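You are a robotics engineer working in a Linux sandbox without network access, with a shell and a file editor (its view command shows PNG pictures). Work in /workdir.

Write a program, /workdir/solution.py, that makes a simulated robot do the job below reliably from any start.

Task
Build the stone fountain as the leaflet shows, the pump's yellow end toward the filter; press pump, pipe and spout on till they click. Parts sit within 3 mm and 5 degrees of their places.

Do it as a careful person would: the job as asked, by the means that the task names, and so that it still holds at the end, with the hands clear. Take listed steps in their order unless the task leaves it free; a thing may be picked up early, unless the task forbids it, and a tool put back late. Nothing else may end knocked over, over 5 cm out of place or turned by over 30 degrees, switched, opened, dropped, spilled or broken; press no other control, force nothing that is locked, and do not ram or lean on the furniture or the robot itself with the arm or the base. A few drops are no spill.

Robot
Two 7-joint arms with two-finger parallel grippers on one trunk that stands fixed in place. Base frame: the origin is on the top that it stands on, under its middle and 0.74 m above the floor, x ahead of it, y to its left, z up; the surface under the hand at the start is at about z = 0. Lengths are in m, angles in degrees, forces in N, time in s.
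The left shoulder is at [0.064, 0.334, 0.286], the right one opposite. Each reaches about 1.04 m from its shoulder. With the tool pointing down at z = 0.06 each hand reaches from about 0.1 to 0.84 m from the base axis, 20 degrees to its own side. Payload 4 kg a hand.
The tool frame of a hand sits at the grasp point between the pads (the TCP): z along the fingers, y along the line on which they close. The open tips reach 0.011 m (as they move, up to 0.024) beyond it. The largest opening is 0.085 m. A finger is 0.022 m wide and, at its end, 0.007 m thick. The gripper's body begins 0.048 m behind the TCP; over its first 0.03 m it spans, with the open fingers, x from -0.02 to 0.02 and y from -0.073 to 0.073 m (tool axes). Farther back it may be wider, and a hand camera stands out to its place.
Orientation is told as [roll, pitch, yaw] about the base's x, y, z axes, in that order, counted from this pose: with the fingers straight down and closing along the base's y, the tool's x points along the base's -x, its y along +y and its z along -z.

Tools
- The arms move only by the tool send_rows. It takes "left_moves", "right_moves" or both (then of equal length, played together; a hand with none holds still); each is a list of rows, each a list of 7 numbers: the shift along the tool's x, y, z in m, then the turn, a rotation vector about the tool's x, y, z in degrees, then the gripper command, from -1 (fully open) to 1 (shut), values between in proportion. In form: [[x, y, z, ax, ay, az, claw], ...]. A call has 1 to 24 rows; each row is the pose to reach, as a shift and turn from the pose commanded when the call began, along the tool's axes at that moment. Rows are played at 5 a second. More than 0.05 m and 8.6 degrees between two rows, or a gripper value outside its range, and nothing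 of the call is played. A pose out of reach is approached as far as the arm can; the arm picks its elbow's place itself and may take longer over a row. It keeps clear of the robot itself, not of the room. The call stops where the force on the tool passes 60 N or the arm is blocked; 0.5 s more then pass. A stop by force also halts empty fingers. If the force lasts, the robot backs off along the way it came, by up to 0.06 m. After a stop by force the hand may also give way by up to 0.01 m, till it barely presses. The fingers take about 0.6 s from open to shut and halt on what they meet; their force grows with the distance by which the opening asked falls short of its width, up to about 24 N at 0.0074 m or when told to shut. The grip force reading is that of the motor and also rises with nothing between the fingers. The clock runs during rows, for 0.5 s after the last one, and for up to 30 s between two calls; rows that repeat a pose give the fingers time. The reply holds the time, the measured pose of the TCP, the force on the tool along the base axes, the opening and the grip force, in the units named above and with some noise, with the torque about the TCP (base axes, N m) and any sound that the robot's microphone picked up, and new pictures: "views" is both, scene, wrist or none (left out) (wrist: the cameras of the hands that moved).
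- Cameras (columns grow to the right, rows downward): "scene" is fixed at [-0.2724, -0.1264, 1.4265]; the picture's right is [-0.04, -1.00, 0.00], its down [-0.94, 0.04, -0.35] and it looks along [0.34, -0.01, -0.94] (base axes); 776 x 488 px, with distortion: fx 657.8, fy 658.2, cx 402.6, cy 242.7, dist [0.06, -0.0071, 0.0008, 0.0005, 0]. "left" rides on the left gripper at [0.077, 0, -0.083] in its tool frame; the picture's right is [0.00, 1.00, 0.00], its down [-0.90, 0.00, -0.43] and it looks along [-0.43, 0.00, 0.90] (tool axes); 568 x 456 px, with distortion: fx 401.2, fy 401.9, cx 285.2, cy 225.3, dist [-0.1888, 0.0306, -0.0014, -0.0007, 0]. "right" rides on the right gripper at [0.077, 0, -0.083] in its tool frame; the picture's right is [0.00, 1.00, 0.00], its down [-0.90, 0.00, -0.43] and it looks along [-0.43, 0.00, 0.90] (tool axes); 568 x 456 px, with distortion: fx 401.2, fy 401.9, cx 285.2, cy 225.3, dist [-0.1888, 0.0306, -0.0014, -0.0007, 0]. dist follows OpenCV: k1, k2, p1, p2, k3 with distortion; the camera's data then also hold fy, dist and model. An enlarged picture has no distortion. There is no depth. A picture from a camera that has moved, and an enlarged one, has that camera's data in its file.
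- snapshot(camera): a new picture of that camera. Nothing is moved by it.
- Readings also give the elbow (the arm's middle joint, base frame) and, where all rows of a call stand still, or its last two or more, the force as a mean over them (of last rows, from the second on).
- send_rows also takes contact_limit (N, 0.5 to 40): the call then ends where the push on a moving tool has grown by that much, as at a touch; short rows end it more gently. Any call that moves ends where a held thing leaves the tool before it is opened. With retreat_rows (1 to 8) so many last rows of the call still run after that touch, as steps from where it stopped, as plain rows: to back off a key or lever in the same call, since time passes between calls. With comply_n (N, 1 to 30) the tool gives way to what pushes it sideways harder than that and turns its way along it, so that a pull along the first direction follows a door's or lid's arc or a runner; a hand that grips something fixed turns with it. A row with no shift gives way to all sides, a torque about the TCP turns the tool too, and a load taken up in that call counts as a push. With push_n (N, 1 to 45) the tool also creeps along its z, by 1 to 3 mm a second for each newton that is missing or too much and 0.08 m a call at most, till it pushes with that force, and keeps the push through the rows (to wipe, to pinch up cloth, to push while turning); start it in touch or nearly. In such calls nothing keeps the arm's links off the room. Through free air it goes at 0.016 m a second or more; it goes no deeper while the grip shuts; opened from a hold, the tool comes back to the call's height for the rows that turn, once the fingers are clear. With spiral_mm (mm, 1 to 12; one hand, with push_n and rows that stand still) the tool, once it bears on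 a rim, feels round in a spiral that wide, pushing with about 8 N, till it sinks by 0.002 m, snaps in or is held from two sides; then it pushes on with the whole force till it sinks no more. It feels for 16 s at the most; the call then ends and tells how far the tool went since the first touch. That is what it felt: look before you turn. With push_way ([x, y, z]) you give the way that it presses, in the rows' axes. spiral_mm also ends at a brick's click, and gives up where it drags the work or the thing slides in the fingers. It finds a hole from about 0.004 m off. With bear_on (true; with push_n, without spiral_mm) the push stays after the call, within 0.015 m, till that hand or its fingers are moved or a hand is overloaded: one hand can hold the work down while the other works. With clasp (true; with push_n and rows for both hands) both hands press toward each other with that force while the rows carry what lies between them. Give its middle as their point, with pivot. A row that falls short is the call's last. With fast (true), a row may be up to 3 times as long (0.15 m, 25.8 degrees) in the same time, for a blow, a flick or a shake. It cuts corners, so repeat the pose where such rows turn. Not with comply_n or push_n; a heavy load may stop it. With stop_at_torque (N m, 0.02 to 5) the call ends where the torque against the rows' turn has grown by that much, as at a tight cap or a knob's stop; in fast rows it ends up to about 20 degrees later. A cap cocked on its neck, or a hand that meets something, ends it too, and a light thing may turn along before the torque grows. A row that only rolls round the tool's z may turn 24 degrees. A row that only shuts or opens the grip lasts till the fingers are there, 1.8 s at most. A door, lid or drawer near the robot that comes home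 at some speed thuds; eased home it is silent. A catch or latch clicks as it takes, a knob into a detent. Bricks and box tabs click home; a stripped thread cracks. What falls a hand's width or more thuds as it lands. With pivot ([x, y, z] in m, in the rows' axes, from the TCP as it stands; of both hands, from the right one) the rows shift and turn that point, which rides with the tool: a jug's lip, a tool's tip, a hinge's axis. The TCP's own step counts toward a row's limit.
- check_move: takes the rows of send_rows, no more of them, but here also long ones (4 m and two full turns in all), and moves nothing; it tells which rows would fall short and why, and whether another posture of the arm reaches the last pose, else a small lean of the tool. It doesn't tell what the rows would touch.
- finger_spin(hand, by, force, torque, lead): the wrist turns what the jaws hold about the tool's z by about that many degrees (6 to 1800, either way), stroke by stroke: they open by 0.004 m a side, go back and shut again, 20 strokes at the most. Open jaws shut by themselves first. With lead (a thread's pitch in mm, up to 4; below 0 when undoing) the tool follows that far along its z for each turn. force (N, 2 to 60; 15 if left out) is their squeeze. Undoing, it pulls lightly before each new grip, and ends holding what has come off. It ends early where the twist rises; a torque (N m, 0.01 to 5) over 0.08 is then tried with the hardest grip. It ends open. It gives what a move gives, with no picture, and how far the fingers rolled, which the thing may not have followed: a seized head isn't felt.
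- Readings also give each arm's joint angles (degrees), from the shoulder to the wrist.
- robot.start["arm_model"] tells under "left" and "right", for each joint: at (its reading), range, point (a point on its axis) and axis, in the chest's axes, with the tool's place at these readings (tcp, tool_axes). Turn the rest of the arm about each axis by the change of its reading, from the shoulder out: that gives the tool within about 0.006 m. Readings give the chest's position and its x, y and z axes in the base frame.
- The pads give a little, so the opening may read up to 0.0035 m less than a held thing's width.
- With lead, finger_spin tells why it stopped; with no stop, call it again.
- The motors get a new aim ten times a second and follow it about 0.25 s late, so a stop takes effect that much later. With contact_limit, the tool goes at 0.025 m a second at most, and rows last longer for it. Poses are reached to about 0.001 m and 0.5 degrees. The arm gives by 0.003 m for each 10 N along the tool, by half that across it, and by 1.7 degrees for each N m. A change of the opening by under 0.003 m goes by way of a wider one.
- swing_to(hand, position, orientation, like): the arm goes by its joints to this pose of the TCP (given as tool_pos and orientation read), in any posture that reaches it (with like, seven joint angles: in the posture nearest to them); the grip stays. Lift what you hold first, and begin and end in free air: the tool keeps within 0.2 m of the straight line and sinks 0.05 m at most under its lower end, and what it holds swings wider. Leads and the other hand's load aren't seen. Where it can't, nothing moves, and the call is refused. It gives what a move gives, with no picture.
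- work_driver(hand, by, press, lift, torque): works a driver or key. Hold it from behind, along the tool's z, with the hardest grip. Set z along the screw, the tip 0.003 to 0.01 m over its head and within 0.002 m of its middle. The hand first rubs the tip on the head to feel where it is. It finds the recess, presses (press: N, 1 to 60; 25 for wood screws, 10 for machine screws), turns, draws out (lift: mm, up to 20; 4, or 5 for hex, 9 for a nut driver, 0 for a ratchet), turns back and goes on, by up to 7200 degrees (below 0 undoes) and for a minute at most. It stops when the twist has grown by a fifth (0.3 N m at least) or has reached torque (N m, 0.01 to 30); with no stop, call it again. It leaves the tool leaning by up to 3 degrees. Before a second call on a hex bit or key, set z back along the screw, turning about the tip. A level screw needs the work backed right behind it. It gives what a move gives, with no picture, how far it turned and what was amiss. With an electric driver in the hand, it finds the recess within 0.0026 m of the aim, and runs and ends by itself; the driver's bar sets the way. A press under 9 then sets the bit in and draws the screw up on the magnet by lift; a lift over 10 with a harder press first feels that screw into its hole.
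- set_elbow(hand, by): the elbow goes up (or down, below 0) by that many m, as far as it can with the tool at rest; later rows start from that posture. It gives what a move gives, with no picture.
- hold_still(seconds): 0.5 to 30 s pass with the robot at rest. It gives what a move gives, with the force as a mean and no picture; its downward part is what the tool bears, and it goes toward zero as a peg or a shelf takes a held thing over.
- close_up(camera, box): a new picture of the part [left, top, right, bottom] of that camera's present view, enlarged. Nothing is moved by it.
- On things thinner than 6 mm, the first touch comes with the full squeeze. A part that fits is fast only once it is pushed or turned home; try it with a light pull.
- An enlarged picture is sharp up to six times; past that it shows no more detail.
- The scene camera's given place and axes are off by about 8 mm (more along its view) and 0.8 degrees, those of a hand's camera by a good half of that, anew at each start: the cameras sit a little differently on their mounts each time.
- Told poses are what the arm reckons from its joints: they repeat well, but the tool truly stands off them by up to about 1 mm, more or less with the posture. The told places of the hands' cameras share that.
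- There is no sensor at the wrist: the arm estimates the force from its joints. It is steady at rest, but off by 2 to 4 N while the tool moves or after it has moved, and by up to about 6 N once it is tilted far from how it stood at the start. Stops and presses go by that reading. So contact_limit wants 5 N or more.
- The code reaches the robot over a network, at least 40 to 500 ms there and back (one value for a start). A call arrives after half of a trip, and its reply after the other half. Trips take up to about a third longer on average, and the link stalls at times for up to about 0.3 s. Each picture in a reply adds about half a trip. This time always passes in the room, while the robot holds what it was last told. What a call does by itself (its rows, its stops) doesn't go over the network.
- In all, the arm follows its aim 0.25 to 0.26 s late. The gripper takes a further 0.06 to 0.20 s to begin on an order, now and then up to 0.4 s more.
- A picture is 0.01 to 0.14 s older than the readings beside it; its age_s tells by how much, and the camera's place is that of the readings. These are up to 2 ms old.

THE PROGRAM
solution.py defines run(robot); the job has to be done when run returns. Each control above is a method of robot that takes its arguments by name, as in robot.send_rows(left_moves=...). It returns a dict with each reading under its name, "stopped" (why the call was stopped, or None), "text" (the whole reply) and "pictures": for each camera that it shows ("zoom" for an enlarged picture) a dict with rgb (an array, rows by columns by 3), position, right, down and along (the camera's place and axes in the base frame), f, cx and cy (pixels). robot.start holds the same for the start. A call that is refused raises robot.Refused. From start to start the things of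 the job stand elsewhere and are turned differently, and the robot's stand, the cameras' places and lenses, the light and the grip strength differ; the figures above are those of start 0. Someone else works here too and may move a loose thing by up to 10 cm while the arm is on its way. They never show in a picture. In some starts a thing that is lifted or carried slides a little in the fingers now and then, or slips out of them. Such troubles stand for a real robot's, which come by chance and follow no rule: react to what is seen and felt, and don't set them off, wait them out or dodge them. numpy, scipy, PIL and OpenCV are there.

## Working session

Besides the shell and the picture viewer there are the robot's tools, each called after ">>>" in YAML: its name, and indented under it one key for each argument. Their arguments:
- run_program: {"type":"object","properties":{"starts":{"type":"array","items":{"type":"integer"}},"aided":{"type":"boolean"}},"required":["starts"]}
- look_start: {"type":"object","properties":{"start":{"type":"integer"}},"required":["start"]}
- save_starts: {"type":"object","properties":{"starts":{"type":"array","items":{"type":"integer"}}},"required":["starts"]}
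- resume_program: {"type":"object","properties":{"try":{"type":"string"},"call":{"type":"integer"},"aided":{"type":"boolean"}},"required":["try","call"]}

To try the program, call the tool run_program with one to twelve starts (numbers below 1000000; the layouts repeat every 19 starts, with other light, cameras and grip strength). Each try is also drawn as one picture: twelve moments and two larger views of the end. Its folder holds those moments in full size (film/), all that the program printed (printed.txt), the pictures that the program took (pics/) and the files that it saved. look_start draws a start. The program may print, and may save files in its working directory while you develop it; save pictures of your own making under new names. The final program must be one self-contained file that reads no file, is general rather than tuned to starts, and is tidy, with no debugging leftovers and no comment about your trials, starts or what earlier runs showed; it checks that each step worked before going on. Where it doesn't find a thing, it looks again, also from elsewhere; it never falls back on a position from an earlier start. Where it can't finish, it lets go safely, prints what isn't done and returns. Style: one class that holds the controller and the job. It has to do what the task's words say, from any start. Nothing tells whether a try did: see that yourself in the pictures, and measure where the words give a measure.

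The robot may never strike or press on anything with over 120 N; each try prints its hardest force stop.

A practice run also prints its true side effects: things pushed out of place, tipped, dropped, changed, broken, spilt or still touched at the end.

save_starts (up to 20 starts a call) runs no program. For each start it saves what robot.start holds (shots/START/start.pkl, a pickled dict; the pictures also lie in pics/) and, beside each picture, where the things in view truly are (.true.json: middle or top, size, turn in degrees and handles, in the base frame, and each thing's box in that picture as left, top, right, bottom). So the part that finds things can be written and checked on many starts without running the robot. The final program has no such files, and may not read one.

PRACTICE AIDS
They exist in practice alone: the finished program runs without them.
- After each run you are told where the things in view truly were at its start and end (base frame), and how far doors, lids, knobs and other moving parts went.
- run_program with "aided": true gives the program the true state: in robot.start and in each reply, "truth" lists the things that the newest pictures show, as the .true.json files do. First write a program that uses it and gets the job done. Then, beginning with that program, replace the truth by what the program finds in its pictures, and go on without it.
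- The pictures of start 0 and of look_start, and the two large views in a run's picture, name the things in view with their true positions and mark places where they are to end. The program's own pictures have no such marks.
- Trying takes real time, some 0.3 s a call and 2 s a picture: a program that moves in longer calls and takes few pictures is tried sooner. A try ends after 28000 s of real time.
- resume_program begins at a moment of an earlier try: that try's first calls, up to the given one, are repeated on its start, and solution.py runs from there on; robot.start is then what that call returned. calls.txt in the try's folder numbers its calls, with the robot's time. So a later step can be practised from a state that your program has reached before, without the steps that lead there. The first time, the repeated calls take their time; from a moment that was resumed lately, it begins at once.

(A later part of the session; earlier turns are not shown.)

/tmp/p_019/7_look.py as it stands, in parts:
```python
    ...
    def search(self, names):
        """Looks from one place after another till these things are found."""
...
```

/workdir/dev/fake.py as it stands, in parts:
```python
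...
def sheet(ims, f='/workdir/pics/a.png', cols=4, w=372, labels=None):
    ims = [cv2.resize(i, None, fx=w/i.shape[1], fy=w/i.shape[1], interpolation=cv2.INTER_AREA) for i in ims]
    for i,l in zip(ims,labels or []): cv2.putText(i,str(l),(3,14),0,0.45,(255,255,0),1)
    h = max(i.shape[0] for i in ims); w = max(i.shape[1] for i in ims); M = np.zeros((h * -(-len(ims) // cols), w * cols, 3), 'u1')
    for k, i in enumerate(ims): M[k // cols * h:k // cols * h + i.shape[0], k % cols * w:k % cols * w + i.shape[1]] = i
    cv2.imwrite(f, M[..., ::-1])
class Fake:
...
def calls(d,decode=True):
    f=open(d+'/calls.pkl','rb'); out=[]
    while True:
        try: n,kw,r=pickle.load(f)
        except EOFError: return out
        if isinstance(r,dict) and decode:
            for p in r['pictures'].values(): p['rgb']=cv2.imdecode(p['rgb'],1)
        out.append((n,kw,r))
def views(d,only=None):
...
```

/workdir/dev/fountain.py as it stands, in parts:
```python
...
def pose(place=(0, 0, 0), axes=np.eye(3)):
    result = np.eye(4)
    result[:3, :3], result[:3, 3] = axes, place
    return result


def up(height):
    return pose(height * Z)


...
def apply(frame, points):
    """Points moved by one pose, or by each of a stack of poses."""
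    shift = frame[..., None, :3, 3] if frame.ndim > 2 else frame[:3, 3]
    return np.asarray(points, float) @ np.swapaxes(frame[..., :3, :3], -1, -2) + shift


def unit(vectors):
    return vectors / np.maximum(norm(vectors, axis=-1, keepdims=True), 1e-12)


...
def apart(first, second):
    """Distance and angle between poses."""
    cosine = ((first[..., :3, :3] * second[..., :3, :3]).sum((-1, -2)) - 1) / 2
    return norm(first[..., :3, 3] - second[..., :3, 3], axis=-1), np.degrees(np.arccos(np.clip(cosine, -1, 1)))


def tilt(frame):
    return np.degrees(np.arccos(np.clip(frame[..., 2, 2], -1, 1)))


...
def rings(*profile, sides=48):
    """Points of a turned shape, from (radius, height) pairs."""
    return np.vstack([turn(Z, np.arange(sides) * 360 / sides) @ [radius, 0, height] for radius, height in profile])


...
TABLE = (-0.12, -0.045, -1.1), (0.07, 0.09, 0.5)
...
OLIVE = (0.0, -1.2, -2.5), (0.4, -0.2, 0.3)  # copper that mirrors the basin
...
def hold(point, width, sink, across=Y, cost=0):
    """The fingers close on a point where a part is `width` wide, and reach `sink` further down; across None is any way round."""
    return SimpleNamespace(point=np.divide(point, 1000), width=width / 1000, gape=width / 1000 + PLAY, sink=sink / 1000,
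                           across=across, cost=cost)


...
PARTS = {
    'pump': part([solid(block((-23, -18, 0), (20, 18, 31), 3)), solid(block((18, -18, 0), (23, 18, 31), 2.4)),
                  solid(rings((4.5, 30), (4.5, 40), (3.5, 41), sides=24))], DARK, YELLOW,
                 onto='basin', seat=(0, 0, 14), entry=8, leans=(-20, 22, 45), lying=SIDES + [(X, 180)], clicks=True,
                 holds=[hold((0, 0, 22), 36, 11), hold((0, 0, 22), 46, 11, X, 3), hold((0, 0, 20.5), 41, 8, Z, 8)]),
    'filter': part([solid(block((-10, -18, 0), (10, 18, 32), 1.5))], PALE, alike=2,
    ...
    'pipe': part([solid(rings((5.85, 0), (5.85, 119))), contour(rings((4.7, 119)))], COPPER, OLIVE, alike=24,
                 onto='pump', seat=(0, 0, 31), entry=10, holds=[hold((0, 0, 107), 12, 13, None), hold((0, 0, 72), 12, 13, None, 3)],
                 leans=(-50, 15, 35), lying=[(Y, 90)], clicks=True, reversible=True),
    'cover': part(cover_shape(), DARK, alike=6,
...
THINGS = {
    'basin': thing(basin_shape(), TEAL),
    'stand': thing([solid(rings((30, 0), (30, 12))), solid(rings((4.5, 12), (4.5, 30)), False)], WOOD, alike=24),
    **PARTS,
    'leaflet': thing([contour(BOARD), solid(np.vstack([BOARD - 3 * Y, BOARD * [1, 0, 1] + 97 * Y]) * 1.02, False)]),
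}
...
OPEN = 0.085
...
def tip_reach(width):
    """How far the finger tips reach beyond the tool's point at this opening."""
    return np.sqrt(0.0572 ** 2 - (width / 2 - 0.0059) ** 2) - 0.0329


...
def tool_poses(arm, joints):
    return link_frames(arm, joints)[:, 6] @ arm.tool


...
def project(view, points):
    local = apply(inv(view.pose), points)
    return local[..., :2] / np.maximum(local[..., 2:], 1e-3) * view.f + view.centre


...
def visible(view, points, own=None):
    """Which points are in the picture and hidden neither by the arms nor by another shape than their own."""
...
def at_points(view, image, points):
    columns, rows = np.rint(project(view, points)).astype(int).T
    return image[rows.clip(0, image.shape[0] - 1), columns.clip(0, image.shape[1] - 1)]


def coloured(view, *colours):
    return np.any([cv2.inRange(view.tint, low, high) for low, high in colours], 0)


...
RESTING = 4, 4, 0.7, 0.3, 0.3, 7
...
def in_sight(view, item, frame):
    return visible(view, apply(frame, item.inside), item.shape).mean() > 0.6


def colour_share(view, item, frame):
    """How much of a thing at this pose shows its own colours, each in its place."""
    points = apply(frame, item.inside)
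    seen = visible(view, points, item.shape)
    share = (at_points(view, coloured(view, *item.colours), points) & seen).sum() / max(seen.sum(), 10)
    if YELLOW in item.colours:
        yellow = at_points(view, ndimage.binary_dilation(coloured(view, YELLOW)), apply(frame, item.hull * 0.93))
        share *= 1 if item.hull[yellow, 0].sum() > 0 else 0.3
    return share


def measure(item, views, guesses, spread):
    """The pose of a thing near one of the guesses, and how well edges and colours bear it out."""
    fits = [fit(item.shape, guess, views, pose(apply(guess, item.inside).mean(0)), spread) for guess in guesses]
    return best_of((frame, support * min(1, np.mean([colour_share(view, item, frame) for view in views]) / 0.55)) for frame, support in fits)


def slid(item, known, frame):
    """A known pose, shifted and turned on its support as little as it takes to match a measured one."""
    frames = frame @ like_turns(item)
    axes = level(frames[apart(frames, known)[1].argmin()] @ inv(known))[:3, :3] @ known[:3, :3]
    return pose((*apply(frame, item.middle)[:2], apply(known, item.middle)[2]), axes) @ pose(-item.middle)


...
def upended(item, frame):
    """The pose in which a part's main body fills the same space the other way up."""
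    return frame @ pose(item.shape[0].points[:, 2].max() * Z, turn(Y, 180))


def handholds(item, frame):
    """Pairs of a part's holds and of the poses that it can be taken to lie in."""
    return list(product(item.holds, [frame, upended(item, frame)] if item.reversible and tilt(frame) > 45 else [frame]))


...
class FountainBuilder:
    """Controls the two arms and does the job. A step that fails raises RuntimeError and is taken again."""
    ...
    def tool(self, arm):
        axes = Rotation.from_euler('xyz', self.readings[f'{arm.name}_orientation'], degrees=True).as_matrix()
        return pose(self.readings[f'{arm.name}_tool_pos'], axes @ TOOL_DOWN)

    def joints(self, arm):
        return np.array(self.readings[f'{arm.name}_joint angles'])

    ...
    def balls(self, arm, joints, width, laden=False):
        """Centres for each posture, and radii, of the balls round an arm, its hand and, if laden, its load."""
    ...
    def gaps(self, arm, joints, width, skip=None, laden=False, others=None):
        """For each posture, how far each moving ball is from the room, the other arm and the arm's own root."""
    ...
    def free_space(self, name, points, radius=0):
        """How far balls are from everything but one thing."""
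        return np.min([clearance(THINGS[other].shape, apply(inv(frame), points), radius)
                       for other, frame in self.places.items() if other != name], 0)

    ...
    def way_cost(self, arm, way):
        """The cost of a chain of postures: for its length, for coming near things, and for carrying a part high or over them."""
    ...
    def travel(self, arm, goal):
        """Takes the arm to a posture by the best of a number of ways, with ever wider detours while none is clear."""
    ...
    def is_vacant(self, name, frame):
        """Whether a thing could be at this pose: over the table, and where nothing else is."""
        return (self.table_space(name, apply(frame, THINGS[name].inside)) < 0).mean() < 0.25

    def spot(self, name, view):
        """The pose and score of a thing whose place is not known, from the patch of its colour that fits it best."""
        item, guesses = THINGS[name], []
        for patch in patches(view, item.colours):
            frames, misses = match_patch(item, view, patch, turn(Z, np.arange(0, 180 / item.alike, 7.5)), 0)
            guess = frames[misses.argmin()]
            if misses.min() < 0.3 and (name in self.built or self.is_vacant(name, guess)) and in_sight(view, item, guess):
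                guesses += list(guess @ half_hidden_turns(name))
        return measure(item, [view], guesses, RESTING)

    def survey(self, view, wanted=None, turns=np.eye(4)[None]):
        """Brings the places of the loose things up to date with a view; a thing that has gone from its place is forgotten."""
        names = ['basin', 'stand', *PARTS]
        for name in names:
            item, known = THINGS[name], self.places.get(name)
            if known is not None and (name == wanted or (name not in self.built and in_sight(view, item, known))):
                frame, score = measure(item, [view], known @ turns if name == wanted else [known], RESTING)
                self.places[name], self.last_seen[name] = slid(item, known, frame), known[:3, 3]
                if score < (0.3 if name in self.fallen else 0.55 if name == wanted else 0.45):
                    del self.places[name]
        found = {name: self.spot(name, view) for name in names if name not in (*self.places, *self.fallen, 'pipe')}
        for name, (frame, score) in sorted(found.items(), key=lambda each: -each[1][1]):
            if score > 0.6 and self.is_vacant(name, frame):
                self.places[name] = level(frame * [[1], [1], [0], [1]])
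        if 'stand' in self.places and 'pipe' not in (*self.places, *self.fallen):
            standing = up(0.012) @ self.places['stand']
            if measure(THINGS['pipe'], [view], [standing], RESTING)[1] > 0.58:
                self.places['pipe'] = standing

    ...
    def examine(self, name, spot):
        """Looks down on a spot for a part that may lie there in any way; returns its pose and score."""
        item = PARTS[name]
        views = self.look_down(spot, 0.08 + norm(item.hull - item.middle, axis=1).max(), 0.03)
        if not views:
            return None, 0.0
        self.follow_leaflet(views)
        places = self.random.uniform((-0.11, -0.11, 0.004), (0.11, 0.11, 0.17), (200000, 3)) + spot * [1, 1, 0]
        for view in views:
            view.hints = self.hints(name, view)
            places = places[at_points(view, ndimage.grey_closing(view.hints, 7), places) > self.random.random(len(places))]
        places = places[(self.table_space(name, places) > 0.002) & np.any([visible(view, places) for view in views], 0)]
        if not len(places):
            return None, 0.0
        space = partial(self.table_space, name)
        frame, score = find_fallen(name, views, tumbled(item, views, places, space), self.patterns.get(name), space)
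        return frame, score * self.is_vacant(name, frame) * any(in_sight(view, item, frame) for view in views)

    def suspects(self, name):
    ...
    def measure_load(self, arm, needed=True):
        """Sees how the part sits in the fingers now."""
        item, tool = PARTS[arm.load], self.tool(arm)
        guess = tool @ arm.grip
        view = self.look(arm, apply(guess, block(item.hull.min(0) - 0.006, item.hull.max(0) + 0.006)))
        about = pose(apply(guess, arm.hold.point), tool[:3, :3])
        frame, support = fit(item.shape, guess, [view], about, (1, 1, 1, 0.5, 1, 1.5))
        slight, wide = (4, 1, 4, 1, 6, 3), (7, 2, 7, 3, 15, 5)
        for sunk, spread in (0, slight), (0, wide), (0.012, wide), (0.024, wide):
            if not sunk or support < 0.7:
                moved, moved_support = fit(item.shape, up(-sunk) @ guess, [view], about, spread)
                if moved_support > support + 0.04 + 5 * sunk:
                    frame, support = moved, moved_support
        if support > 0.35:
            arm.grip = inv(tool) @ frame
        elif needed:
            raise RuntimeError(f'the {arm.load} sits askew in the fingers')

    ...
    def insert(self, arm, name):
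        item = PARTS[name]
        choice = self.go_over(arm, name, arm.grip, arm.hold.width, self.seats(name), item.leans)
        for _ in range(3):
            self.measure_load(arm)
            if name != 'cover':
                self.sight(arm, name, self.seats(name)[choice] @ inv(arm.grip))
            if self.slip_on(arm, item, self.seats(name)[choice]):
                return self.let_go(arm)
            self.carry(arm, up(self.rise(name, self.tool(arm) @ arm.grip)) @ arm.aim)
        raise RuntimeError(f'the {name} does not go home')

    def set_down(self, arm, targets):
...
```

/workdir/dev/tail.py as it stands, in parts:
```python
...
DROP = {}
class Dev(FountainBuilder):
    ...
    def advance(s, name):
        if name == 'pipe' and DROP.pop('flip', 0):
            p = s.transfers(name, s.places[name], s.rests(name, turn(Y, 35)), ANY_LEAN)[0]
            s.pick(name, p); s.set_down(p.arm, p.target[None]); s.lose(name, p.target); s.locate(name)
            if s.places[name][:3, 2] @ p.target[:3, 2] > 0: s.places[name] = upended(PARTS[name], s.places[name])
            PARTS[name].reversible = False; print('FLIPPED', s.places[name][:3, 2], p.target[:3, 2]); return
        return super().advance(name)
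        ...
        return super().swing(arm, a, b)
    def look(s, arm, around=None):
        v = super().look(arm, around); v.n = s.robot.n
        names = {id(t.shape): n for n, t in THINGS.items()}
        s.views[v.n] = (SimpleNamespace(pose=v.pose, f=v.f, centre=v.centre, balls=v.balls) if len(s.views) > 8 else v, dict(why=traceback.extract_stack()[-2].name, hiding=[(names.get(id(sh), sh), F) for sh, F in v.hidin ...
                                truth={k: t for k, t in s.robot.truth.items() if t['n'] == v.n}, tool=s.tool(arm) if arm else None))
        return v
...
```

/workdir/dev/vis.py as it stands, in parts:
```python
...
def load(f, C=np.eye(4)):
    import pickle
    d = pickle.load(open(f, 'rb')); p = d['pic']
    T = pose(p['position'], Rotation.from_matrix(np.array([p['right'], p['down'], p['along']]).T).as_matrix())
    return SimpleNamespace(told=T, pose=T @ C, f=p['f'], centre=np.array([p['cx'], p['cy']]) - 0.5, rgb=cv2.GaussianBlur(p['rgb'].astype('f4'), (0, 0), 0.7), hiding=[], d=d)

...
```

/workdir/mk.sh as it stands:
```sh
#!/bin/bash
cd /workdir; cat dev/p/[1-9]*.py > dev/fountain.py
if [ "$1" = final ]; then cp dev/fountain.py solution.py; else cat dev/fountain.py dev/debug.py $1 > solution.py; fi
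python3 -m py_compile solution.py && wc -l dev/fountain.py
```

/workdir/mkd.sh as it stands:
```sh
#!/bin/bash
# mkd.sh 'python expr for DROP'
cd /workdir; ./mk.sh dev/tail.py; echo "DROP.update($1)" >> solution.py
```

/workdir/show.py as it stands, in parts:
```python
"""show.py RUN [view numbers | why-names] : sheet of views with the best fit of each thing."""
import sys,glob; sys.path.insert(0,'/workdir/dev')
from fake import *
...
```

View /workdir/pics/a.png

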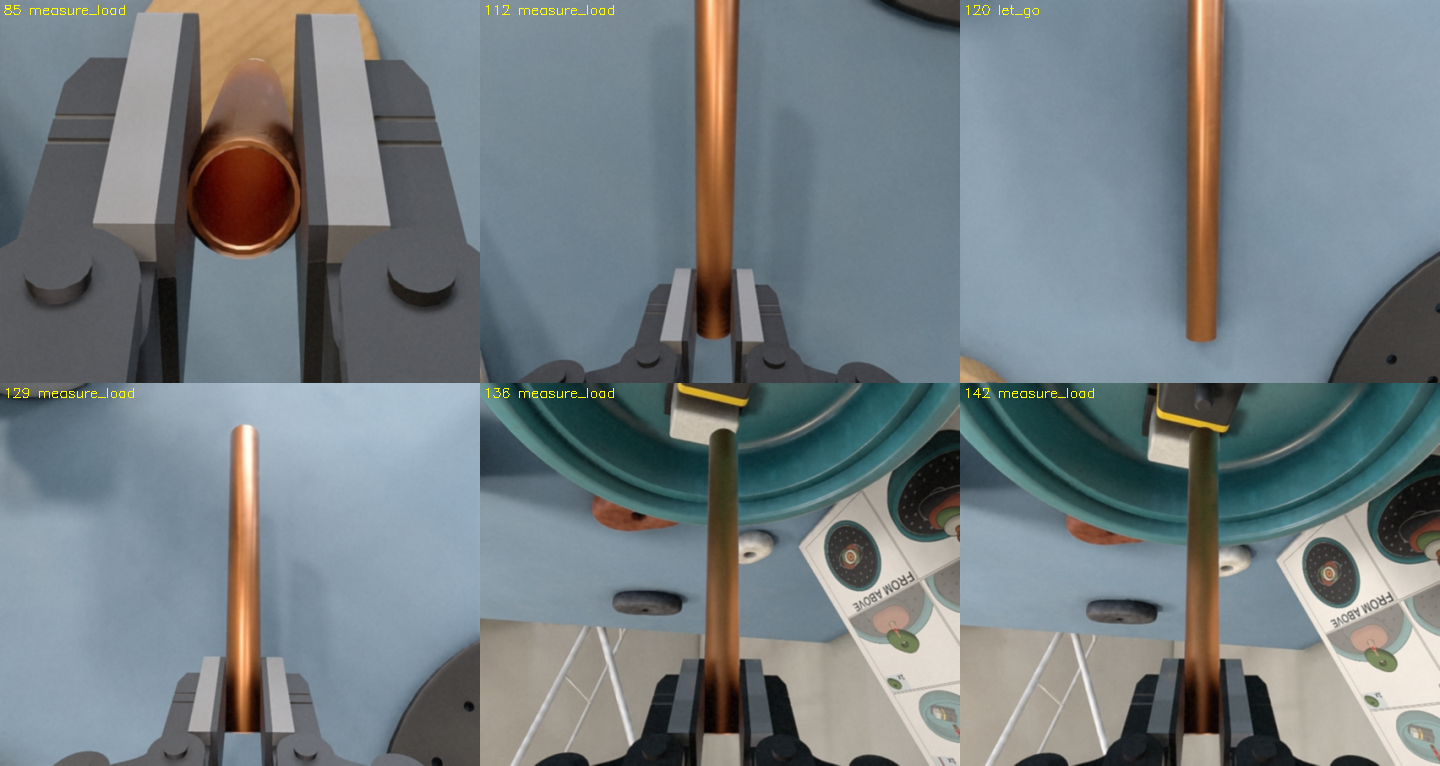

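```bash
cd /workdir && grep -E "^LOAD .* pipe" runs/033_start38/log.txt runs/033_start27/log.txt | grep -E "/(179|180) " | cut -c1-60 | awk '{print $1,$2}' | tr '\n' ' '; cat > dev/t_ends.py <<'E'
import sys; sys.path.insert(0,'/workdir/dev')
from fake import *
d='runs/'+sys.argv[1]; ns=[int(a) for a in sys.argv[2:]]
V,F=views(d,ns); ims=[]; L=[]
for n,v in V.items():
    P=max([f[5] for f in F if n in f[2] and f[0]=='pipe'],key=lambda r:r[1])[0]
    for z in (0,0.119):
        c=apply(P,[[0,0,z]]); u=project(v,c)[0]; s=v.f/norm(c[0]-v.pose[:3,3])*0.012
        d2=unit(u-project(v,apply(P,[[0,0,0.0595]]))[0]); k=s/120
        M=np.array([[-d2[1]*k,-d2[0]*k,0],[d2[0]*k,-d2[1]*k,0]]); M[:,2]=u-M[:,:2]@[120,120]
        ims.append(cv2.warpAffine((255*(v.rgb/255)**.75).astype('u1'),M,(240,240),flags=cv2.WARP_INVERSE_MAP|cv2.INTER_CUBIC)); L.append(f'{n} x{c[0,0]*1000:.0f} y{c[0,1]*1000:.0f} {s/12:.1f}px/mm')
sheet(ims,cols=6,w=240,labels=L)
E
python3 dev/t_ends.py 033_start38 99 101 103 112 120 129
```

```text
runs/033_start38/log.txt:LOAD 136 runs/033_start38/log.txt:LOAD 142 runs/033_start38/log.txt:LOAD 150 runs/033_start38/log.txt:LOAD 152 runs/033_start38/log.txt:LOAD 158 runs/033_start38/log.txt:LOAD 174 runs/033_start38/log.txt:LOAD 182 runs/033_start38/log.txt:LOAD 215 runs/033_start38/log.txt:LOAD 232 runs/033_start38/log.txt:LOAD 240 runs/033_start38/log.txt:LOAD 242 runs/033_start38/log.txt:LOAD 248 runs/033_start38/log.txt:LOAD 256 runs/033_start38/log.txt:LOAD 262 runs/033_start38/log.txt:LOAD 2455 runs/033_start38/log.txt:LOAD 2470 runs/033_start38/log.txt:LOAD 2477 runs/033_start38/log.txt:LOAD 2479 runs/033_start38/log.txt:LOAD 2485 runs/033_start38/log.txt:LOAD 2492 runs/033_start38/log.txt:LOAD 2500 runs/033_start27/log.txt:LOAD 192 runs/033_start27/log.txt:LOAD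 198 runs/033_start27/log.txt:LOAD 214 runs/033_start27/log.txt:LOAD 230 runs/033_start27/log.txt:LOAD 329 runs/033_start27/log.txt:LOAD 335 runs/033_start27/log.txt:LOAD 910 runs/033_start27/log.txt:LOAD 912 runs/033_start27/log.txt:LOAD 928 runs/033_start27/log.txt:LOAD 932 runs/033_start27/log.txt:LOAD 950 runs/033_start27/log.txt:LOAD 952 
```

View /workdir/pics/a.png

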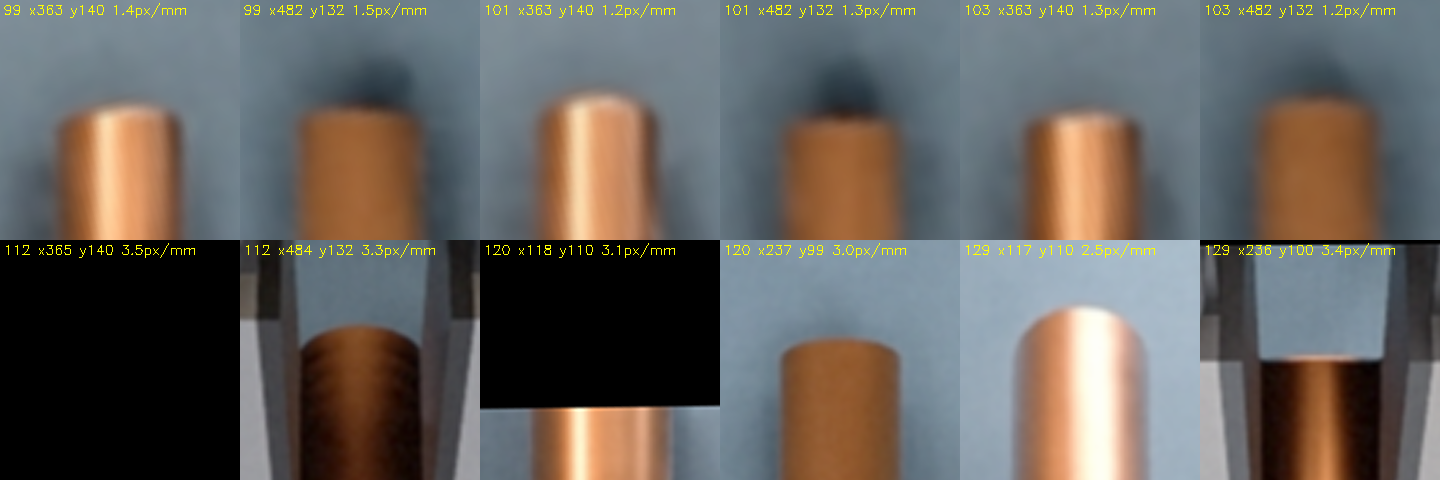

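```bash
cd /workdir; for r in 033_start27 033_start38; do grep "^setback" runs/$r/log.txt | sort | uniq -c; done; f=runs/033_start27/log.txt; for n in $(grep -nE "not between|not round" $f | head -6 | cut -d: -f1); do echo ---; head -$n $f | grep "^PLAN" | tail -1 | cut -c1-60; sed -n "$((n-4)),${n}p" $f | cut -c1-170; done
```

```text
      5 setback: the fingers are not round the pipe
      1 setback: the pipe cannot be put there as it is held
      2 setback: the pipe does not go home
      5 setback: the pipe has gone from its place
      3 setback: the pipe is not between the fingers
      7 setback: the right arm has no clear way
      2 setback: the fingers are not round the pipe
      3 setback: the pipe does not go home
     15 setback: the pipe has gone from its place
      4 setback: the pipe is not between the fingers
      2 setback: the pipe is not to be found
      1 setback: the right arm has no clear way
---
PLAN pipe right cost 26.7 lean 50 staged w12 [ 31.  48. -35.
  [141] t248 send_ r [175.5 179.1  24.5] F[-1.3, -2.5, 0.7] o25.6/0 {'contact_limit': 10}   
SURVEY 142 lost [] new [] moved [] pipe [0.91] err [0.02 1.13 0.44] yaw 1.5 tilt 90.6/90 foot -0.002
  [143] t249 send_ r [176.1 178.9  24.7] F[-0.5, -2.7, 2.2] o11.6/11    
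  [144] t252 send_ r [175.4 178.7  53.9] F[-0.3, -0.9, -4.7] o8.0/0   stopped in row 3 (right hand): the held thing left the tool; the commanded pose is now the measured 
setback: the pipe is not between the fingers
---
PLAN pipe left cost 8.1 lean 64 direct w12 [ 50.  78. -26.  
  [257] t463 send_ l [ 212.2 -438.6   50.7] F[-0.6, 2.0, -1.4] o26.4/0 {'contact_limit': 10}   
SURVEY 258 lost [] new [] moved [] pipe [0.83] err [-1.08  0.06  0.38] yaw 3.0 tilt 90.3/90 foot -0.002
  [259] t465 send_ l [ 210.5 -441.5   27.8] F[-1.6, -0.5, 5.5] o26.4/0 {'contact_limit': 10}   
SURVEY 260 lost [] new [] moved [] pipe [0.82] err [-1.12  0.24  0.38] yaw 2.9 tilt 90.3/90 foot -0.002
setback: the fingers are not round the pipe
---
PLAN pipe right cost 9.0 lean 57 direct w12 [-26.  66. -57. 
  [272] t492 send_ r [ 213.4 -440.4   22.9] F[1.0, 1.2, 0.3] o11.6/11    
  [273] t493 send_ r [ 212.8 -440.2   52.9] F[-1.7, 2.2, -2.6] o11.6/11    
LOAD 274 pipe [0.85 0.87 0.78] change [ 1.85  0.5  -0.44] [ 0.56  0.01 -0.63] err [-0.05  0.04 -1.48] yaw -1.9 tilt 90.2/90 foot 0.027
  [275] t497 swing r [ 249.9 -386.3  134.6] F[-1.4, -0.5, -1.9] o8.0/0  dq 0 q [-39  39 -60 124  36  74 161] stopped (right hand): the held thing left the tool; the comma
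setback: the pipe is not between the fingers
---
PLAN pipe right cost 11.4 lean 43 direct w12 [-28.  62. -61.
  [289] t522 send_ r [ 305.1 -363.8   57.5] F[0.4, -0.8, -0.2] o26.0/0 {'contact_limit': 10}   
SURVEY 290 lost [] new [] moved [] pipe [0.84] err [2.57 0.69 1.89] yaw -2.4 tilt 90.1/90 foot -0.002
  [291] t524 send_ r [ 305.6 -364.    47.9] F[1.3, 0.1, 1.0] o26.0/0 {'contact_limit': 10}  stopped in row 2 (right hand): the force on the tool changed by as much as was
SURVEY 292 lost [] new [] moved [] pipe [0.82] err [1.78 0.1  1.89] yaw -2.0 tilt 90.1/90 foot -0.002
setback: the fingers are not round the pipe
---
PLAN pipe right cost 8.0 lean 57 direct w12 [  29.   56.   3
  [298] t549 send_ r [ 307.3 -363.1   55. ] F[-1.9, 0.4, 0.9] o25.6/0 {'contact_limit': 10}   
SURVEY 299 lost [] new [] moved [] pipe [0.71] err [1.73 0.17 1.89] yaw -1.9 tilt 90.1/90 foot -0.002
  [300] t551 send_ r [ 306.4 -362.5   45.1] F[-0.6, 0.4, 1.2] o26.0/0 {'contact_limit': 10}  stopped in row 2 (right hand): the force on the tool changed by as much as wa
SURVEY 301 lost [] new [] moved [] pipe [0.8] err [ 0.87 -0.36  1.89] yaw -1.8 tilt 90.1/90 foot -0.002
setback: the fingers are not round the pipe
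---
PLAN pipe right cost 9.5 lean 43 direct w12 [  46.   59.   6
  [307] t567 send_ r [ 304.8 -363.5   57.4] F[-0.2, 0.0, -0.2] o26.0/0 {'contact_limit': 10}   
SURVEY 308 lost [] new [] moved [] pipe [0.87] err [1.73 0.19 1.89] yaw -2.1 tilt 90.1/90 foot -0.002
  [309] t569 send_ r [ 305.1 -363.2   48. ] F[0.1, 1.3, 1.7] o26.4/0 {'contact_limit': 10}  stopped in row 2 (right hand): the force on the tool changed by as much as was
SURVEY 310 lost [] new [] moved [] pipe [0.85] err [1.7  0.24 1.89] yaw -2.0 tilt 90.1/90 foot -0.002
setback: the fingers are not round the pipe
```

```bash
cd /workdir && f=runs/033_start27/log.txt; grep -E "^SURVEY" $f | grep -v "lost \[\] new \[\] moved \[\]" | cut -c1-110 | head -20; f=runs/033_start38/log.txt; for n in $(grep -nE "not between|not round" $f | cut -d: -f1); do echo ---; head -$n $f | grep "^PLAN" | tail -1 | cut -c1-50; sed -n "$((n-3)),$((n-1))p" $f | cut -c1-150; done
```

```text
SURVEY 3 lost [] new ['red stone', 'spout', 'green stone', 'white stone', 'pump', 'black stone', 'basin'] move
SURVEY 5 lost [] new ['stand', 'pipe'] moved []
SURVEY 10 lost [] new ['cover'] moved []
SURVEY 12 lost [] new ['filter'] moved []
SURVEY 179 lost ['spout'] new [] moved [] pipe [0.89] err [-0.33 -0.39  0.05] yaw -4.7 tilt 90.2/90 foot -0.00
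SURVEY 421 lost [] new ['spout'] moved []
SURVEY 499 lost ['pipe'] new [] moved [] pipe [0.55] 
SURVEY 591 lost ['pipe'] new [] moved [] pipe [0.6] 
SURVEY 802 lost ['pipe'] new [] moved [] pipe [0.73] 
SURVEY 968 lost ['pipe'] new [] moved [] pipe [0.87] 
SURVEY 1076 lost ['pipe'] new [] moved [] pipe [0.32] 
---
PLAN pipe right cost 3.8 lean 22 direct w12 [  14.
SURVEY 274 lost [] new [] moved [] pipe [0.84] err [0.67 0.41 1.87] yaw 3.4 tilt 0.3/180 foot 0.0
  [275] t536 send_ r [ 165.3 -476.   120.6] F[-2.1, -1.4, -1.1] o12.1/19    
  [276] t538 send_ r [ 165.1 -476.   150.7] F[-1.3, -0.4, 0.1] o8.2/0   stopped in row 4 (right hand): the held thing left the tool; the commanded pos
---
PLAN pipe left cost 6.5 lean 36 staged w12 [ 15.  
SURVEY 855 lost [] new [] moved [] pipe [0.4] err [102.04 271.75  16.59] yaw 3.9 tilt 175.6/180 foot 0.0
  [856] t1831 send_ l [ 269.7 -195.4   85.1] F[-2.1, 0.0, -0.5] o17.5/0 {'contact_limit': 10}   
SURVEY 857 lost [] new [] moved [] pipe [0.57] err [103.98 276.44  16.59] yaw 6.4 tilt 175.6/180 foot 0.0
---
PLAN pipe right cost 10.7 lean 29 staged w12 [134.
  [1373] t3052 send_ r [ 262.7 -215.9   81.8] F[-1.8, 0.0, 1.1] o17.9/0 {'contact_limit': 10}   
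SURVEY 1374 lost [] new [] moved [] pipe [0.49] err [ 90.25 265.14  13.09] yaw 0.7 tilt 168.7/180 foot 0.0
  [1375] t3053 send_ r [ 262.7 -215.9   81.8] F[-2.2, -0.4, -0.2] o8.2/0    
---
PLAN pipe left cost 8.6 lean 57 staged w12 [ 60.  
  [1689] t3785 send_ l [ 272.8 -194.9   80.8] F[-1.0, 2.0, -0.8] o17.9/0 {'contact_limit': 10}   
SURVEY 1690 lost [] new [] moved [] pipe [0.55] err [105.17 269.73  16.22] yaw 4.8 tilt 166.3/180 foot 0.0
  [1691] t3787 send_ l [ 272.9 -194.8   81.1] F[-1.4, 2.0, -1.6] o8.6/0    
---
PLAN pipe left cost 9.0 lean 29 staged w12 [  49. 
  [1885] t4261 send_ l [ 253.9 -197.    84.6] F[0.9, 2.2, 0.0] o17.9/0 {'contact_limit': 10}   
SURVEY 1886 lost [] new [] moved [] pipe [0.46] err [102.32 274.28  16.23] yaw -2.6 tilt 163.9/180 foot 0.0
  [1887] t4263 send_ l [ 254.  -197.1   84.8] F[0.8, 2.2, 0.1] o8.2/0    
---
PLAN pipe left cost 3.7 lean 29 staged w12 [ -0.  
SURVEY 2619 lost [] new [] moved [] pipe [0.8] err [-3.94 11.64  2.23] yaw -5.2 tilt 168.4/180 foot 0.0
  [2620] t6019 send_ l [443.6 179.9  37.1] F[-2.2, 1.3, -0.1] o17.5/0 {'contact_limit': 10}   
SURVEY 2621 lost [] new [] moved [] pipe [0.82] err [-6.67  9.32  2.23] yaw -0.2 tilt 168.4/180 foot 0.0
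```

```bash
cd /workdir && python3 show.py 033_start38 304 306 308 368 370 372; cat dev/t_exam.py
```

```text
"""t_exam.py RUN n... : redo find_fallen on the examine triple that ends at view n"""
import sys,glob,re,time; sys.path.insert(0,'/workdir/dev')
from fake import *
d=glob.glob('/workdir/runs/*'+sys.argv[1])[0]; ims=[]
for l in open(d+'/log.txt'):
    m=re.match(r'EXAMINE (\d+) (.*?) \[(.*?)\]',l)
    if m and (m[1] in sys.argv[2:] or not sys.argv[2:]):
        n,name,spot=int(m[1]),m[2],np.array(m[3].split(),float); V,F=views(d,[n-4,n-2,n]); vs=list(V.values())
        if len(vs)<3: continue
        b=FountainBuilder(Fake(int(d.split('start')[1])%19%9)); del b.places['unseen'],b.places['side'],b.places['wall']
        b.places.update({k:P for k,t in THINGS.items() for s,P in vs[0].hiding if s is t.shape})
        b.park=b.travel=lambda *a:0; b.look_from_sides=lambda *a,**k:vs; b.stances=lambda a,t,*_:(np.zeros(len(t)),np.zeros((len(t),7)))
        t=time.time(); f,s=b.examine(name,spot); T=vs[-1].truth.get(name) or vs[0].truth.get(name)
        print(n,name,round(s,2),f is not None and (apply(f,PARTS[name].middle),int(tilt(f))),T and (T['centre'],T['tilt']),f'{time.time()-t:.0f}s')
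        ims+=[draw(v,[] if f is None else [(PARTS[name].shape,f)]) for v in vs]
sheet(ims[:9],cols=3,w=440)
```

View /workdir/pics/a.png

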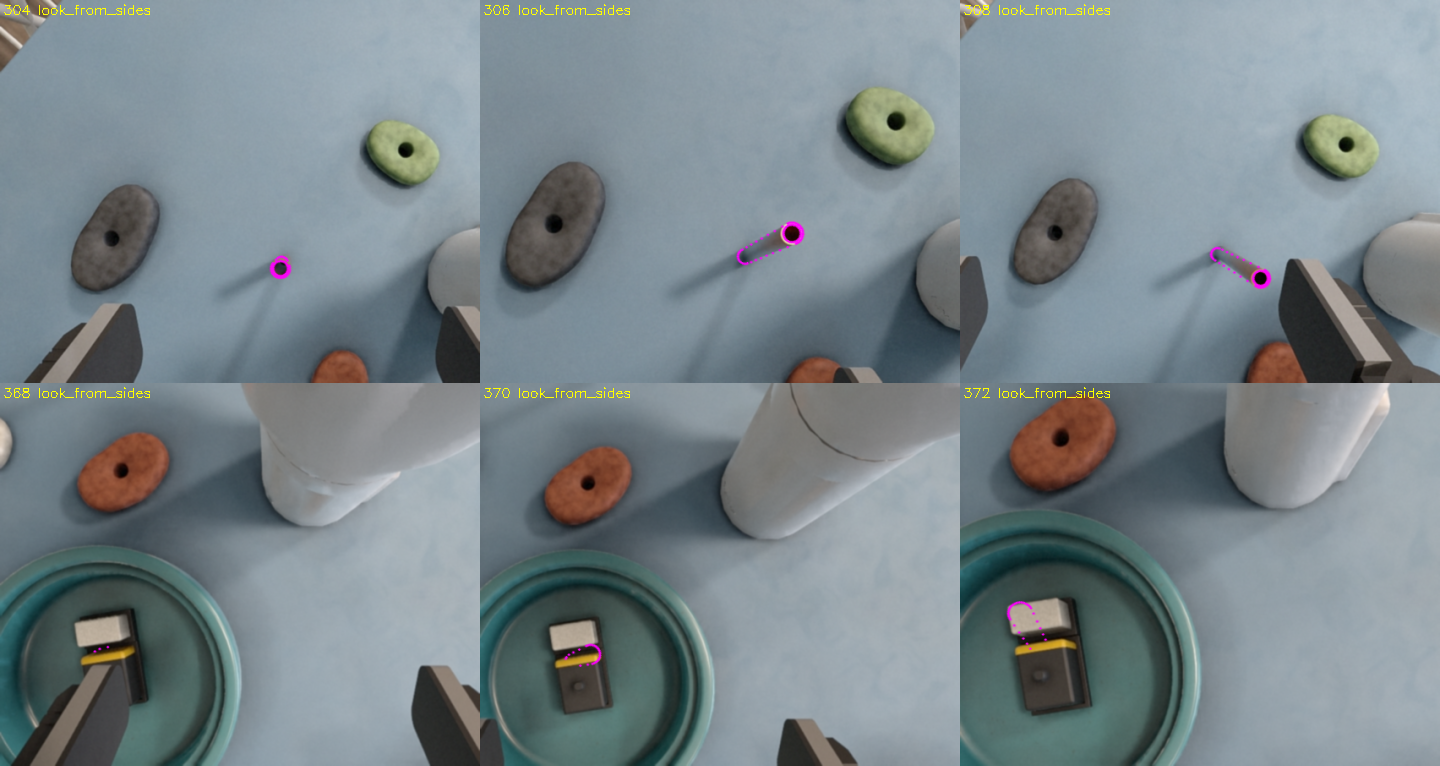

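```bash
cd /workdir && python3 - <<'E'
import sys
sys.path.insert(0,'/workdir'); from sub import sub, cut
# pipe: fixed end, more holds
sub(2,"""                 onto='pump', seat=(0, 0, 31), entry=10, holds=[hold((0, 0, 107), 12, 13, None), hold((0, 0, 72), 12, 13, None, 3)],
                 leans=(-50, 15, 35), lying=[(Y, 90)], clicks=True, reversible=True),""",
"""                 onto='pump', seat=(0, 0, 31), entry=10, leans=(-50, 15, 35), lying=[(Y, 90)], clicks=True, reversible=True,
                 holds=[hold((0, 0, height), 12, 13, None, cost) for height, cost in ((107, 0), (72, 3), (30, 4))]),""")
sub(5,'''    """Pairs of a part's holds and of the poses that it can be taken to lie in."""
    return list(product(item.holds, [frame, upended(item, frame)] if item.reversible and tilt(frame) > 45 else [frame]))''',
'''    """Pairs of a part's holds and of the poses that it can be taken to lie in."""
    either_way = item.reversible and not item.clicks and tilt(frame) > 45
    return list(product(item.holds, [frame, upended(item, frame)] if either_way else [frame]))''')
sub(5,"""    points = apply(frame, item.inside)
    seen = visible(view, points, item.shape)
    share =""","""    points = apply(frame, item.inside)
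    if OLIVE in item.colours and abs(frame[2, 2]) > 0.99:
        # Seen from above, the upright pipe mirrors what it stands on, except in its mouth.
        points = apply(frame if frame[2, 2] > 0 else upended(item, frame), item.shape[1].points)
    seen = visible(view, points, item.shape)
    share =""")
sub(7,"""                self.places[name], self.last_seen[name] = slid(item, known, frame), known[:3, 3]
                if score < (0.3 if name in self.fallen else 0.55 if name == wanted else 0.45):
                    del self.places[name]
""","""                if score > (0.3 if name in self.fallen else 0.55):
                    self.places[name] = slid(item, known, frame)
                elif name == wanted or at_points(view, coloured(view, TABLE), apply(known, item.inside)).mean() > 0.6:
                    self.last_seen[name] = self.places.pop(name)[:3, 3]
""")
sub(7,"""    def spot(self, name, view):""",'''    def is_borne(self, name, frame):
        """Whether a part at this pose has something to rest on all round its middle."""
        item = PARTS[name]
        points = apply(frame, np.vstack([item.hull, item.inside]))
        resting = points[np.minimum(self.free_space(name, points), points[:, 2]) < 0.008] - apply(frame, item.middle)
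        return (resting @ rings((1, 0)).T).max(0, initial=-1).min() > -0.005

    def spot(self, name, view):''')
sub(7,"""        return frame, score * self.is_vacant(name, frame) * any(in_sight(view, item, frame) for view in views)
""","""        score *= self.is_vacant(name, frame) and any(in_sight(view, item, frame) for view in views)
        return frame, score if self.is_borne(name, frame) else 0.7 * score
""")
sub(8,"""        about = pose(apply(guess, arm.hold.point), tool[:3, :3])
""","""        about = tool @ up(tip_reach(arm.hold.width) - arm.hold.sink)
""")
sub(8,"""        raise RuntimeError(f'the {name} does not go home')
""","""        if name == 'pipe' and name in self.fallen:
            # Its ends look alike, but only one of them fits the pump.
            arm.grip = upended(item, arm.grip)
        raise RuntimeError(f'the {name} does not go home')
""")
E
./mk.sh dev/tail.py; cat > dev/t_way.py <<'E'
import sys,glob,re,time; sys.path.insert(0,'/workdir/dev')
from fake import *
d='runs/033_start27'
L=open(d+'/log.txt').read().split('\n'); C=calls(d,False)
for k,l in enumerate(L):
    if 'no clear way' in l:
        n=max(int(m[1]) for x in L[:k] if (m:=re.match(r'  \[(\d+)\]',x))); plan=[x for x in L[:k] if x.startswith('PLAN')][-1]
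        goal=np.array(re.search(r'\[(.*?)\]',plan)[1].split(),float)
        V,F=pickle.load(open(d+'/views.pkl','rb')); v=V[max(x for x in V if x<=n+1)]
        b=FountainBuilder(Fake(8)); del b.places['unseen']; b.places.update({s:P for s,P in v['hiding'] if isinstance(s,str)}); b.places['wall']=pose((b.places['leaflet'][0,3]+.11)*X)
        b.readings=C[n][2]; arm=b.arms[1]; b.robot.st=dict(b.readings)
        print(n,b.joints(arm).round(),b.joints(b.arms[0]).round(),goal,b.gaps(arm,[b.joints(arm),goal],OPEN).min(1)*1000,end=' ')
        try: b.travel(arm,goal); print('ok',b.robot.swings)
        except RuntimeError as e: print(e)
E
python3 dev/t_way.py
```

```text
1719 dev/fountain.py
115 [ 62.  44.  -3.  88. -27.  60. 125.] [-26. -25.   1. 100. -14.  84.  49.] [  76.   66.  -57.   85. -102. -102.   24.] [35.    3.67] the right arm has no clear way
117 [ 62.  40.  -3.  85. -26.  66. 121.] [-26. -25.   1. 100. -14.  84.  49.] [  76.   66.  -57.   85.   78.  102. -156.] [35.    3.67] the right arm has no clear way
117 [ 62.  40.  -3.  85. -26.  66. 121.] [-26. -25.   1. 100. -14.  84.  49.] [-103.  -68.  125.   86.  -99. -106.   22.] [35.   12.38] the right arm has no clear way
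117 [ 62.  40.  -3.  85. -26.  66. 121.] [-26. -25.   1. 100. -14.  84.  49.] [-103.  -68.  125.   86.   81.  106. -158.] [35.   12.38] the right arm has no clear way
117 [ 62.  40.  -3.  85. -26.  66. 121.] [-26. -25.   1. 100. -14.  84.  49.] [  80.   69.  -55.   83. -100. -107.   22.] [35. 14.] the right arm has no clear way
117 [ 62.  40.  -3.  85. -26.  66. 121.] [-26. -25.   1. 100. -14.  84.  49.] [  80.   69.  -55.   83.   81.  107. -158.] [35. 14.] the right arm has no clear way
304 [  32.   51.   36.   99.    0.   88. -147.] [-25. -25.   1. 100. -14.  84.  48.] [-138.  -63. -121.  102.  -18.   80. -125.] [35. 35.] the right arm has no clear way
```

```bash
cd /workdir && python3 - <<'E'
import sys
sys.path.insert(0,'/workdir'); from sub import sub, cut
sub(6,"""            cost = self.way_cost(arm, way)
            if cost < least:""","""            if attempt > 40 and attempt % 2 and not arm.load:
                raised = [1, self.random.uniform(0, 0.8), 1, self.random.uniform(0.5, 1), 1, 1, 1]
                way = np.array([start, start * raised, goal * raised, goal])
            cost = self.way_cost(arm, way)
            if cost < least:""")
E
./mk.sh dev/tail.py; time python3 dev/t_way.py; python3 dev/t_exam.py 033_start38 286 293 308 342 358 372 416 449 474
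```

```text
1722 dev/fountain.py
115 [ 62.  44.  -3.  88. -27.  60. 125.] [-26. -25.   1. 100. -14.  84.  49.] [  76.   66.  -57.   85. -102. -102.   24.] [35.    3.67] the right arm has no clear way
117 [ 62.  40.  -3.  85. -26.  66. 121.] [-26. -25.   1. 100. -14.  84.  49.] [  76.   66.  -57.   85.   78.  102. -156.] [35.    3.67] the right arm has no clear way
117 [ 62.  40.  -3.  85. -26.  66. 121.] [-26. -25.   1. 100. -14.  84.  49.] [-103.  -68.  125.   86.  -99. -106.   22.] [35.   12.38] the right arm has no clear way
117 [ 62.  40.  -3.  85. -26.  66. 121.] [-26. -25.   1. 100. -14.  84.  49.] [-103.  -68.  125.   86.   81.  106. -158.] [35.   12.38] the right arm has no clear way
117 [ 62.  40.  -3.  85. -26.  66. 121.] [-26. -25.   1. 100. -14.  84.  49.] [  80.   69.  -55.   83. -100. -107.   22.] [35. 14.] the right arm has no clear way
117 [ 62.  40.  -3.  85. -26.  66. 121.] [-26. -25.   1. 100. -14.  84.  49.] [  80.   69.  -55.   83.   81.  107. -158.] [35. 14.] the right arm has no clear way
304 [  32.   51.   36.   99.    0.   88. -147.] [-25. -25.   1. 100. -14.  84.  48.] [-138.  -63. -121.  102.  -18.   80. -125.] [35. 35.] ok 3
286 pipe 0.16 (array([ 0.16, -0.47,  0.09]), 1) ([0.163, -0.476, 0.059], 180) 2s
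293 pipe 0.48 (array([ 0.26, -0.21,  0.06]), 12) ([0.163, -0.476, 0.059], 180) 2s
308 pipe 0.82 (array([ 0.16, -0.48,  0.06]), 0) ([0.163, -0.476, 0.059], 180) 2s
342 pipe 0.0 (array([ 0.27, -0.21,  0.05]), 18) ([0.163, -0.476, 0.059], 180) 2s
358 pipe 0.0 (array([ 0.27, -0.2 ,  0.07]), 21) ([0.163, -0.476, 0.059], 180) 2s
372 pipe 0.53 (array([ 0.25, -0.21,  0.08]), 10) ([0.163, -0.476, 0.059], 180) 2s
416 pipe 0.81 (array([ 0.16, -0.48,  0.06]), 0) ([0.163, -0.476, 0.059], 180) 2s
449 pipe 0.0 (array([ 0.28, -0.21,  0.07]), 11) ([0.163, -0.476, 0.059], 180) 2s
474 pipe 0.29 (array([ 0.24, -0.21,  0.09]), 17) ([0.163, -0.476, 0.059], 180) 2s
real	0m30.041s
user	0m31.695s
sys	0m0.972s
```

```bash
cd /workdir && cat >> dev/t_way.py <<'E'
        for a in (1,.9,.8,.6,.4,.2,0):
            g=b.gaps(arm,[goal*[1,a,1,1,1,1,1]],OPEN)[0]; c,r=b.balls(arm,[goal*[1,a,1,1,1,1,1]],OPEN); print(a,g.min().round(3),g.argmin()+4,c[0,g.argmin()+4], tool_poses(arm,goal*[1,a,1,1,1,1,1])[0,:3,3])
        break
E
python3 dev/t_way.py; cat > dev/t_stand.py <<'E'
import sys,glob,re; sys.path.insert(0,'/workdir/dev')
from fake import *
for d in sorted(glob.glob('runs/02[89]_*')+glob.glob('runs/031_*')):
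    V,F=views(d,['approach','overviews','suspects','get_ready']); on=[];off=[]
    S=None
    for n,v in list(V.items())[:70]:
        S=next((P for s,P in v.hiding if s is THINGS['stand'].shape),None)
        if S is None: continue
        st=up(.012)@S
        if not visible(v,apply(st,[[0,0,.119],[0,0,.06]]),PARTS['pipe'].shape).all(): continue
        there=any(s is PARTS['pipe'].shape and apart(P,st)[0]<.01 for s,P in v.hiding)
        v.hiding=[h for h in v.hiding if h[0] is not PARTS['pipe'].shape]
        (on if there else off).append(measure(PARTS['pipe'],[v],[st],RESTING)[1])
    print(d[5:],'on',np.sort(on)[:6],'off',np.sort(off)[::-1][:4])
E
python3 dev/t_stand.py
```

```text
115 [ 62.  44.  -3.  88. -27.  60. 125.] [-26. -25.   1. 100. -14.  84.  49.] [  76.   66.  -57.   85. -102. -102.   24.] [35.    3.67] the right arm has no clear way
1 0.004 8 [0.07 0.09 0.41] [0.14 0.17 0.1 ]
0.9 -0.013 8 [0.07 0.08 0.46] [0.14 0.18 0.16]
0.8 -0.021 8 [0.06 0.05 0.5 ] [0.14 0.2  0.22]
0.6 -0.036 8 [ 0.05 -0.    0.58] [0.14 0.2  0.34]
0.4 -0.069 9 [-0.04 -0.01  0.63] [0.14 0.17 0.46]
0.2 -0.103 10 [-0.13 -0.02  0.68] [0.12 0.12 0.57]
0 -0.096 11 [-0.09 -0.07  0.72] [0.11 0.05 0.67]
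028_start21 on [0.77 0.8  0.83 0.84 0.85 0.85] off [0. 0. 0.]
028_start22 on [0.86 0.86 0.89] off []
028_start7 on [0.85 0.88 0.89] off [0.]
028_start8 on [0.86 0.87 0.88] off []
029_start19 on [0.84 0.85 0.86 0.88] off [0.]
029_start20 on [0.55 0.56 0.58 0.59 0.62 0.66] off [0.]
029_start23 on [0.52 0.67 0.75 0.81 0.83 0.83] off [0.36 0.35 0.33 0.32]
029_start24 on [0.77 0.82 0.82 0.83 0.85 0.88] off [0. 0.]
031_start25 on [0.84 0.86 0.89] off []
031_start26 on [0.77 0.79 0.82] off []
```

```bash
cd /workdir && python3 - <<'E'
import sys
sys.path.insert(0,'/workdir'); from sub import sub, cut
sub(7,"""        if 'stand' in self.places and 'pipe' not in (*self.places, *self.fallen):""","""        if 'stand' in self.places and 'pipe' not in self.places:""")
s=open('/workdir/dev/tail.py').read()
s=s.replace("PARTS[name].reversible = False; print","print")
s=s.replace("    def look(s, arm, around=None):\n","    def look(s, arm, around=None):\n        if s.robot.n > DROP.get('calls', 1500): raise SystemError('too many calls')\n")
open('/workdir/dev/tail.py','w').write(s)
E
./mkd.sh '{"flip":1,"askew red stone":1,"calls":900}'
```

```text
1722 dev/fountain.py
```

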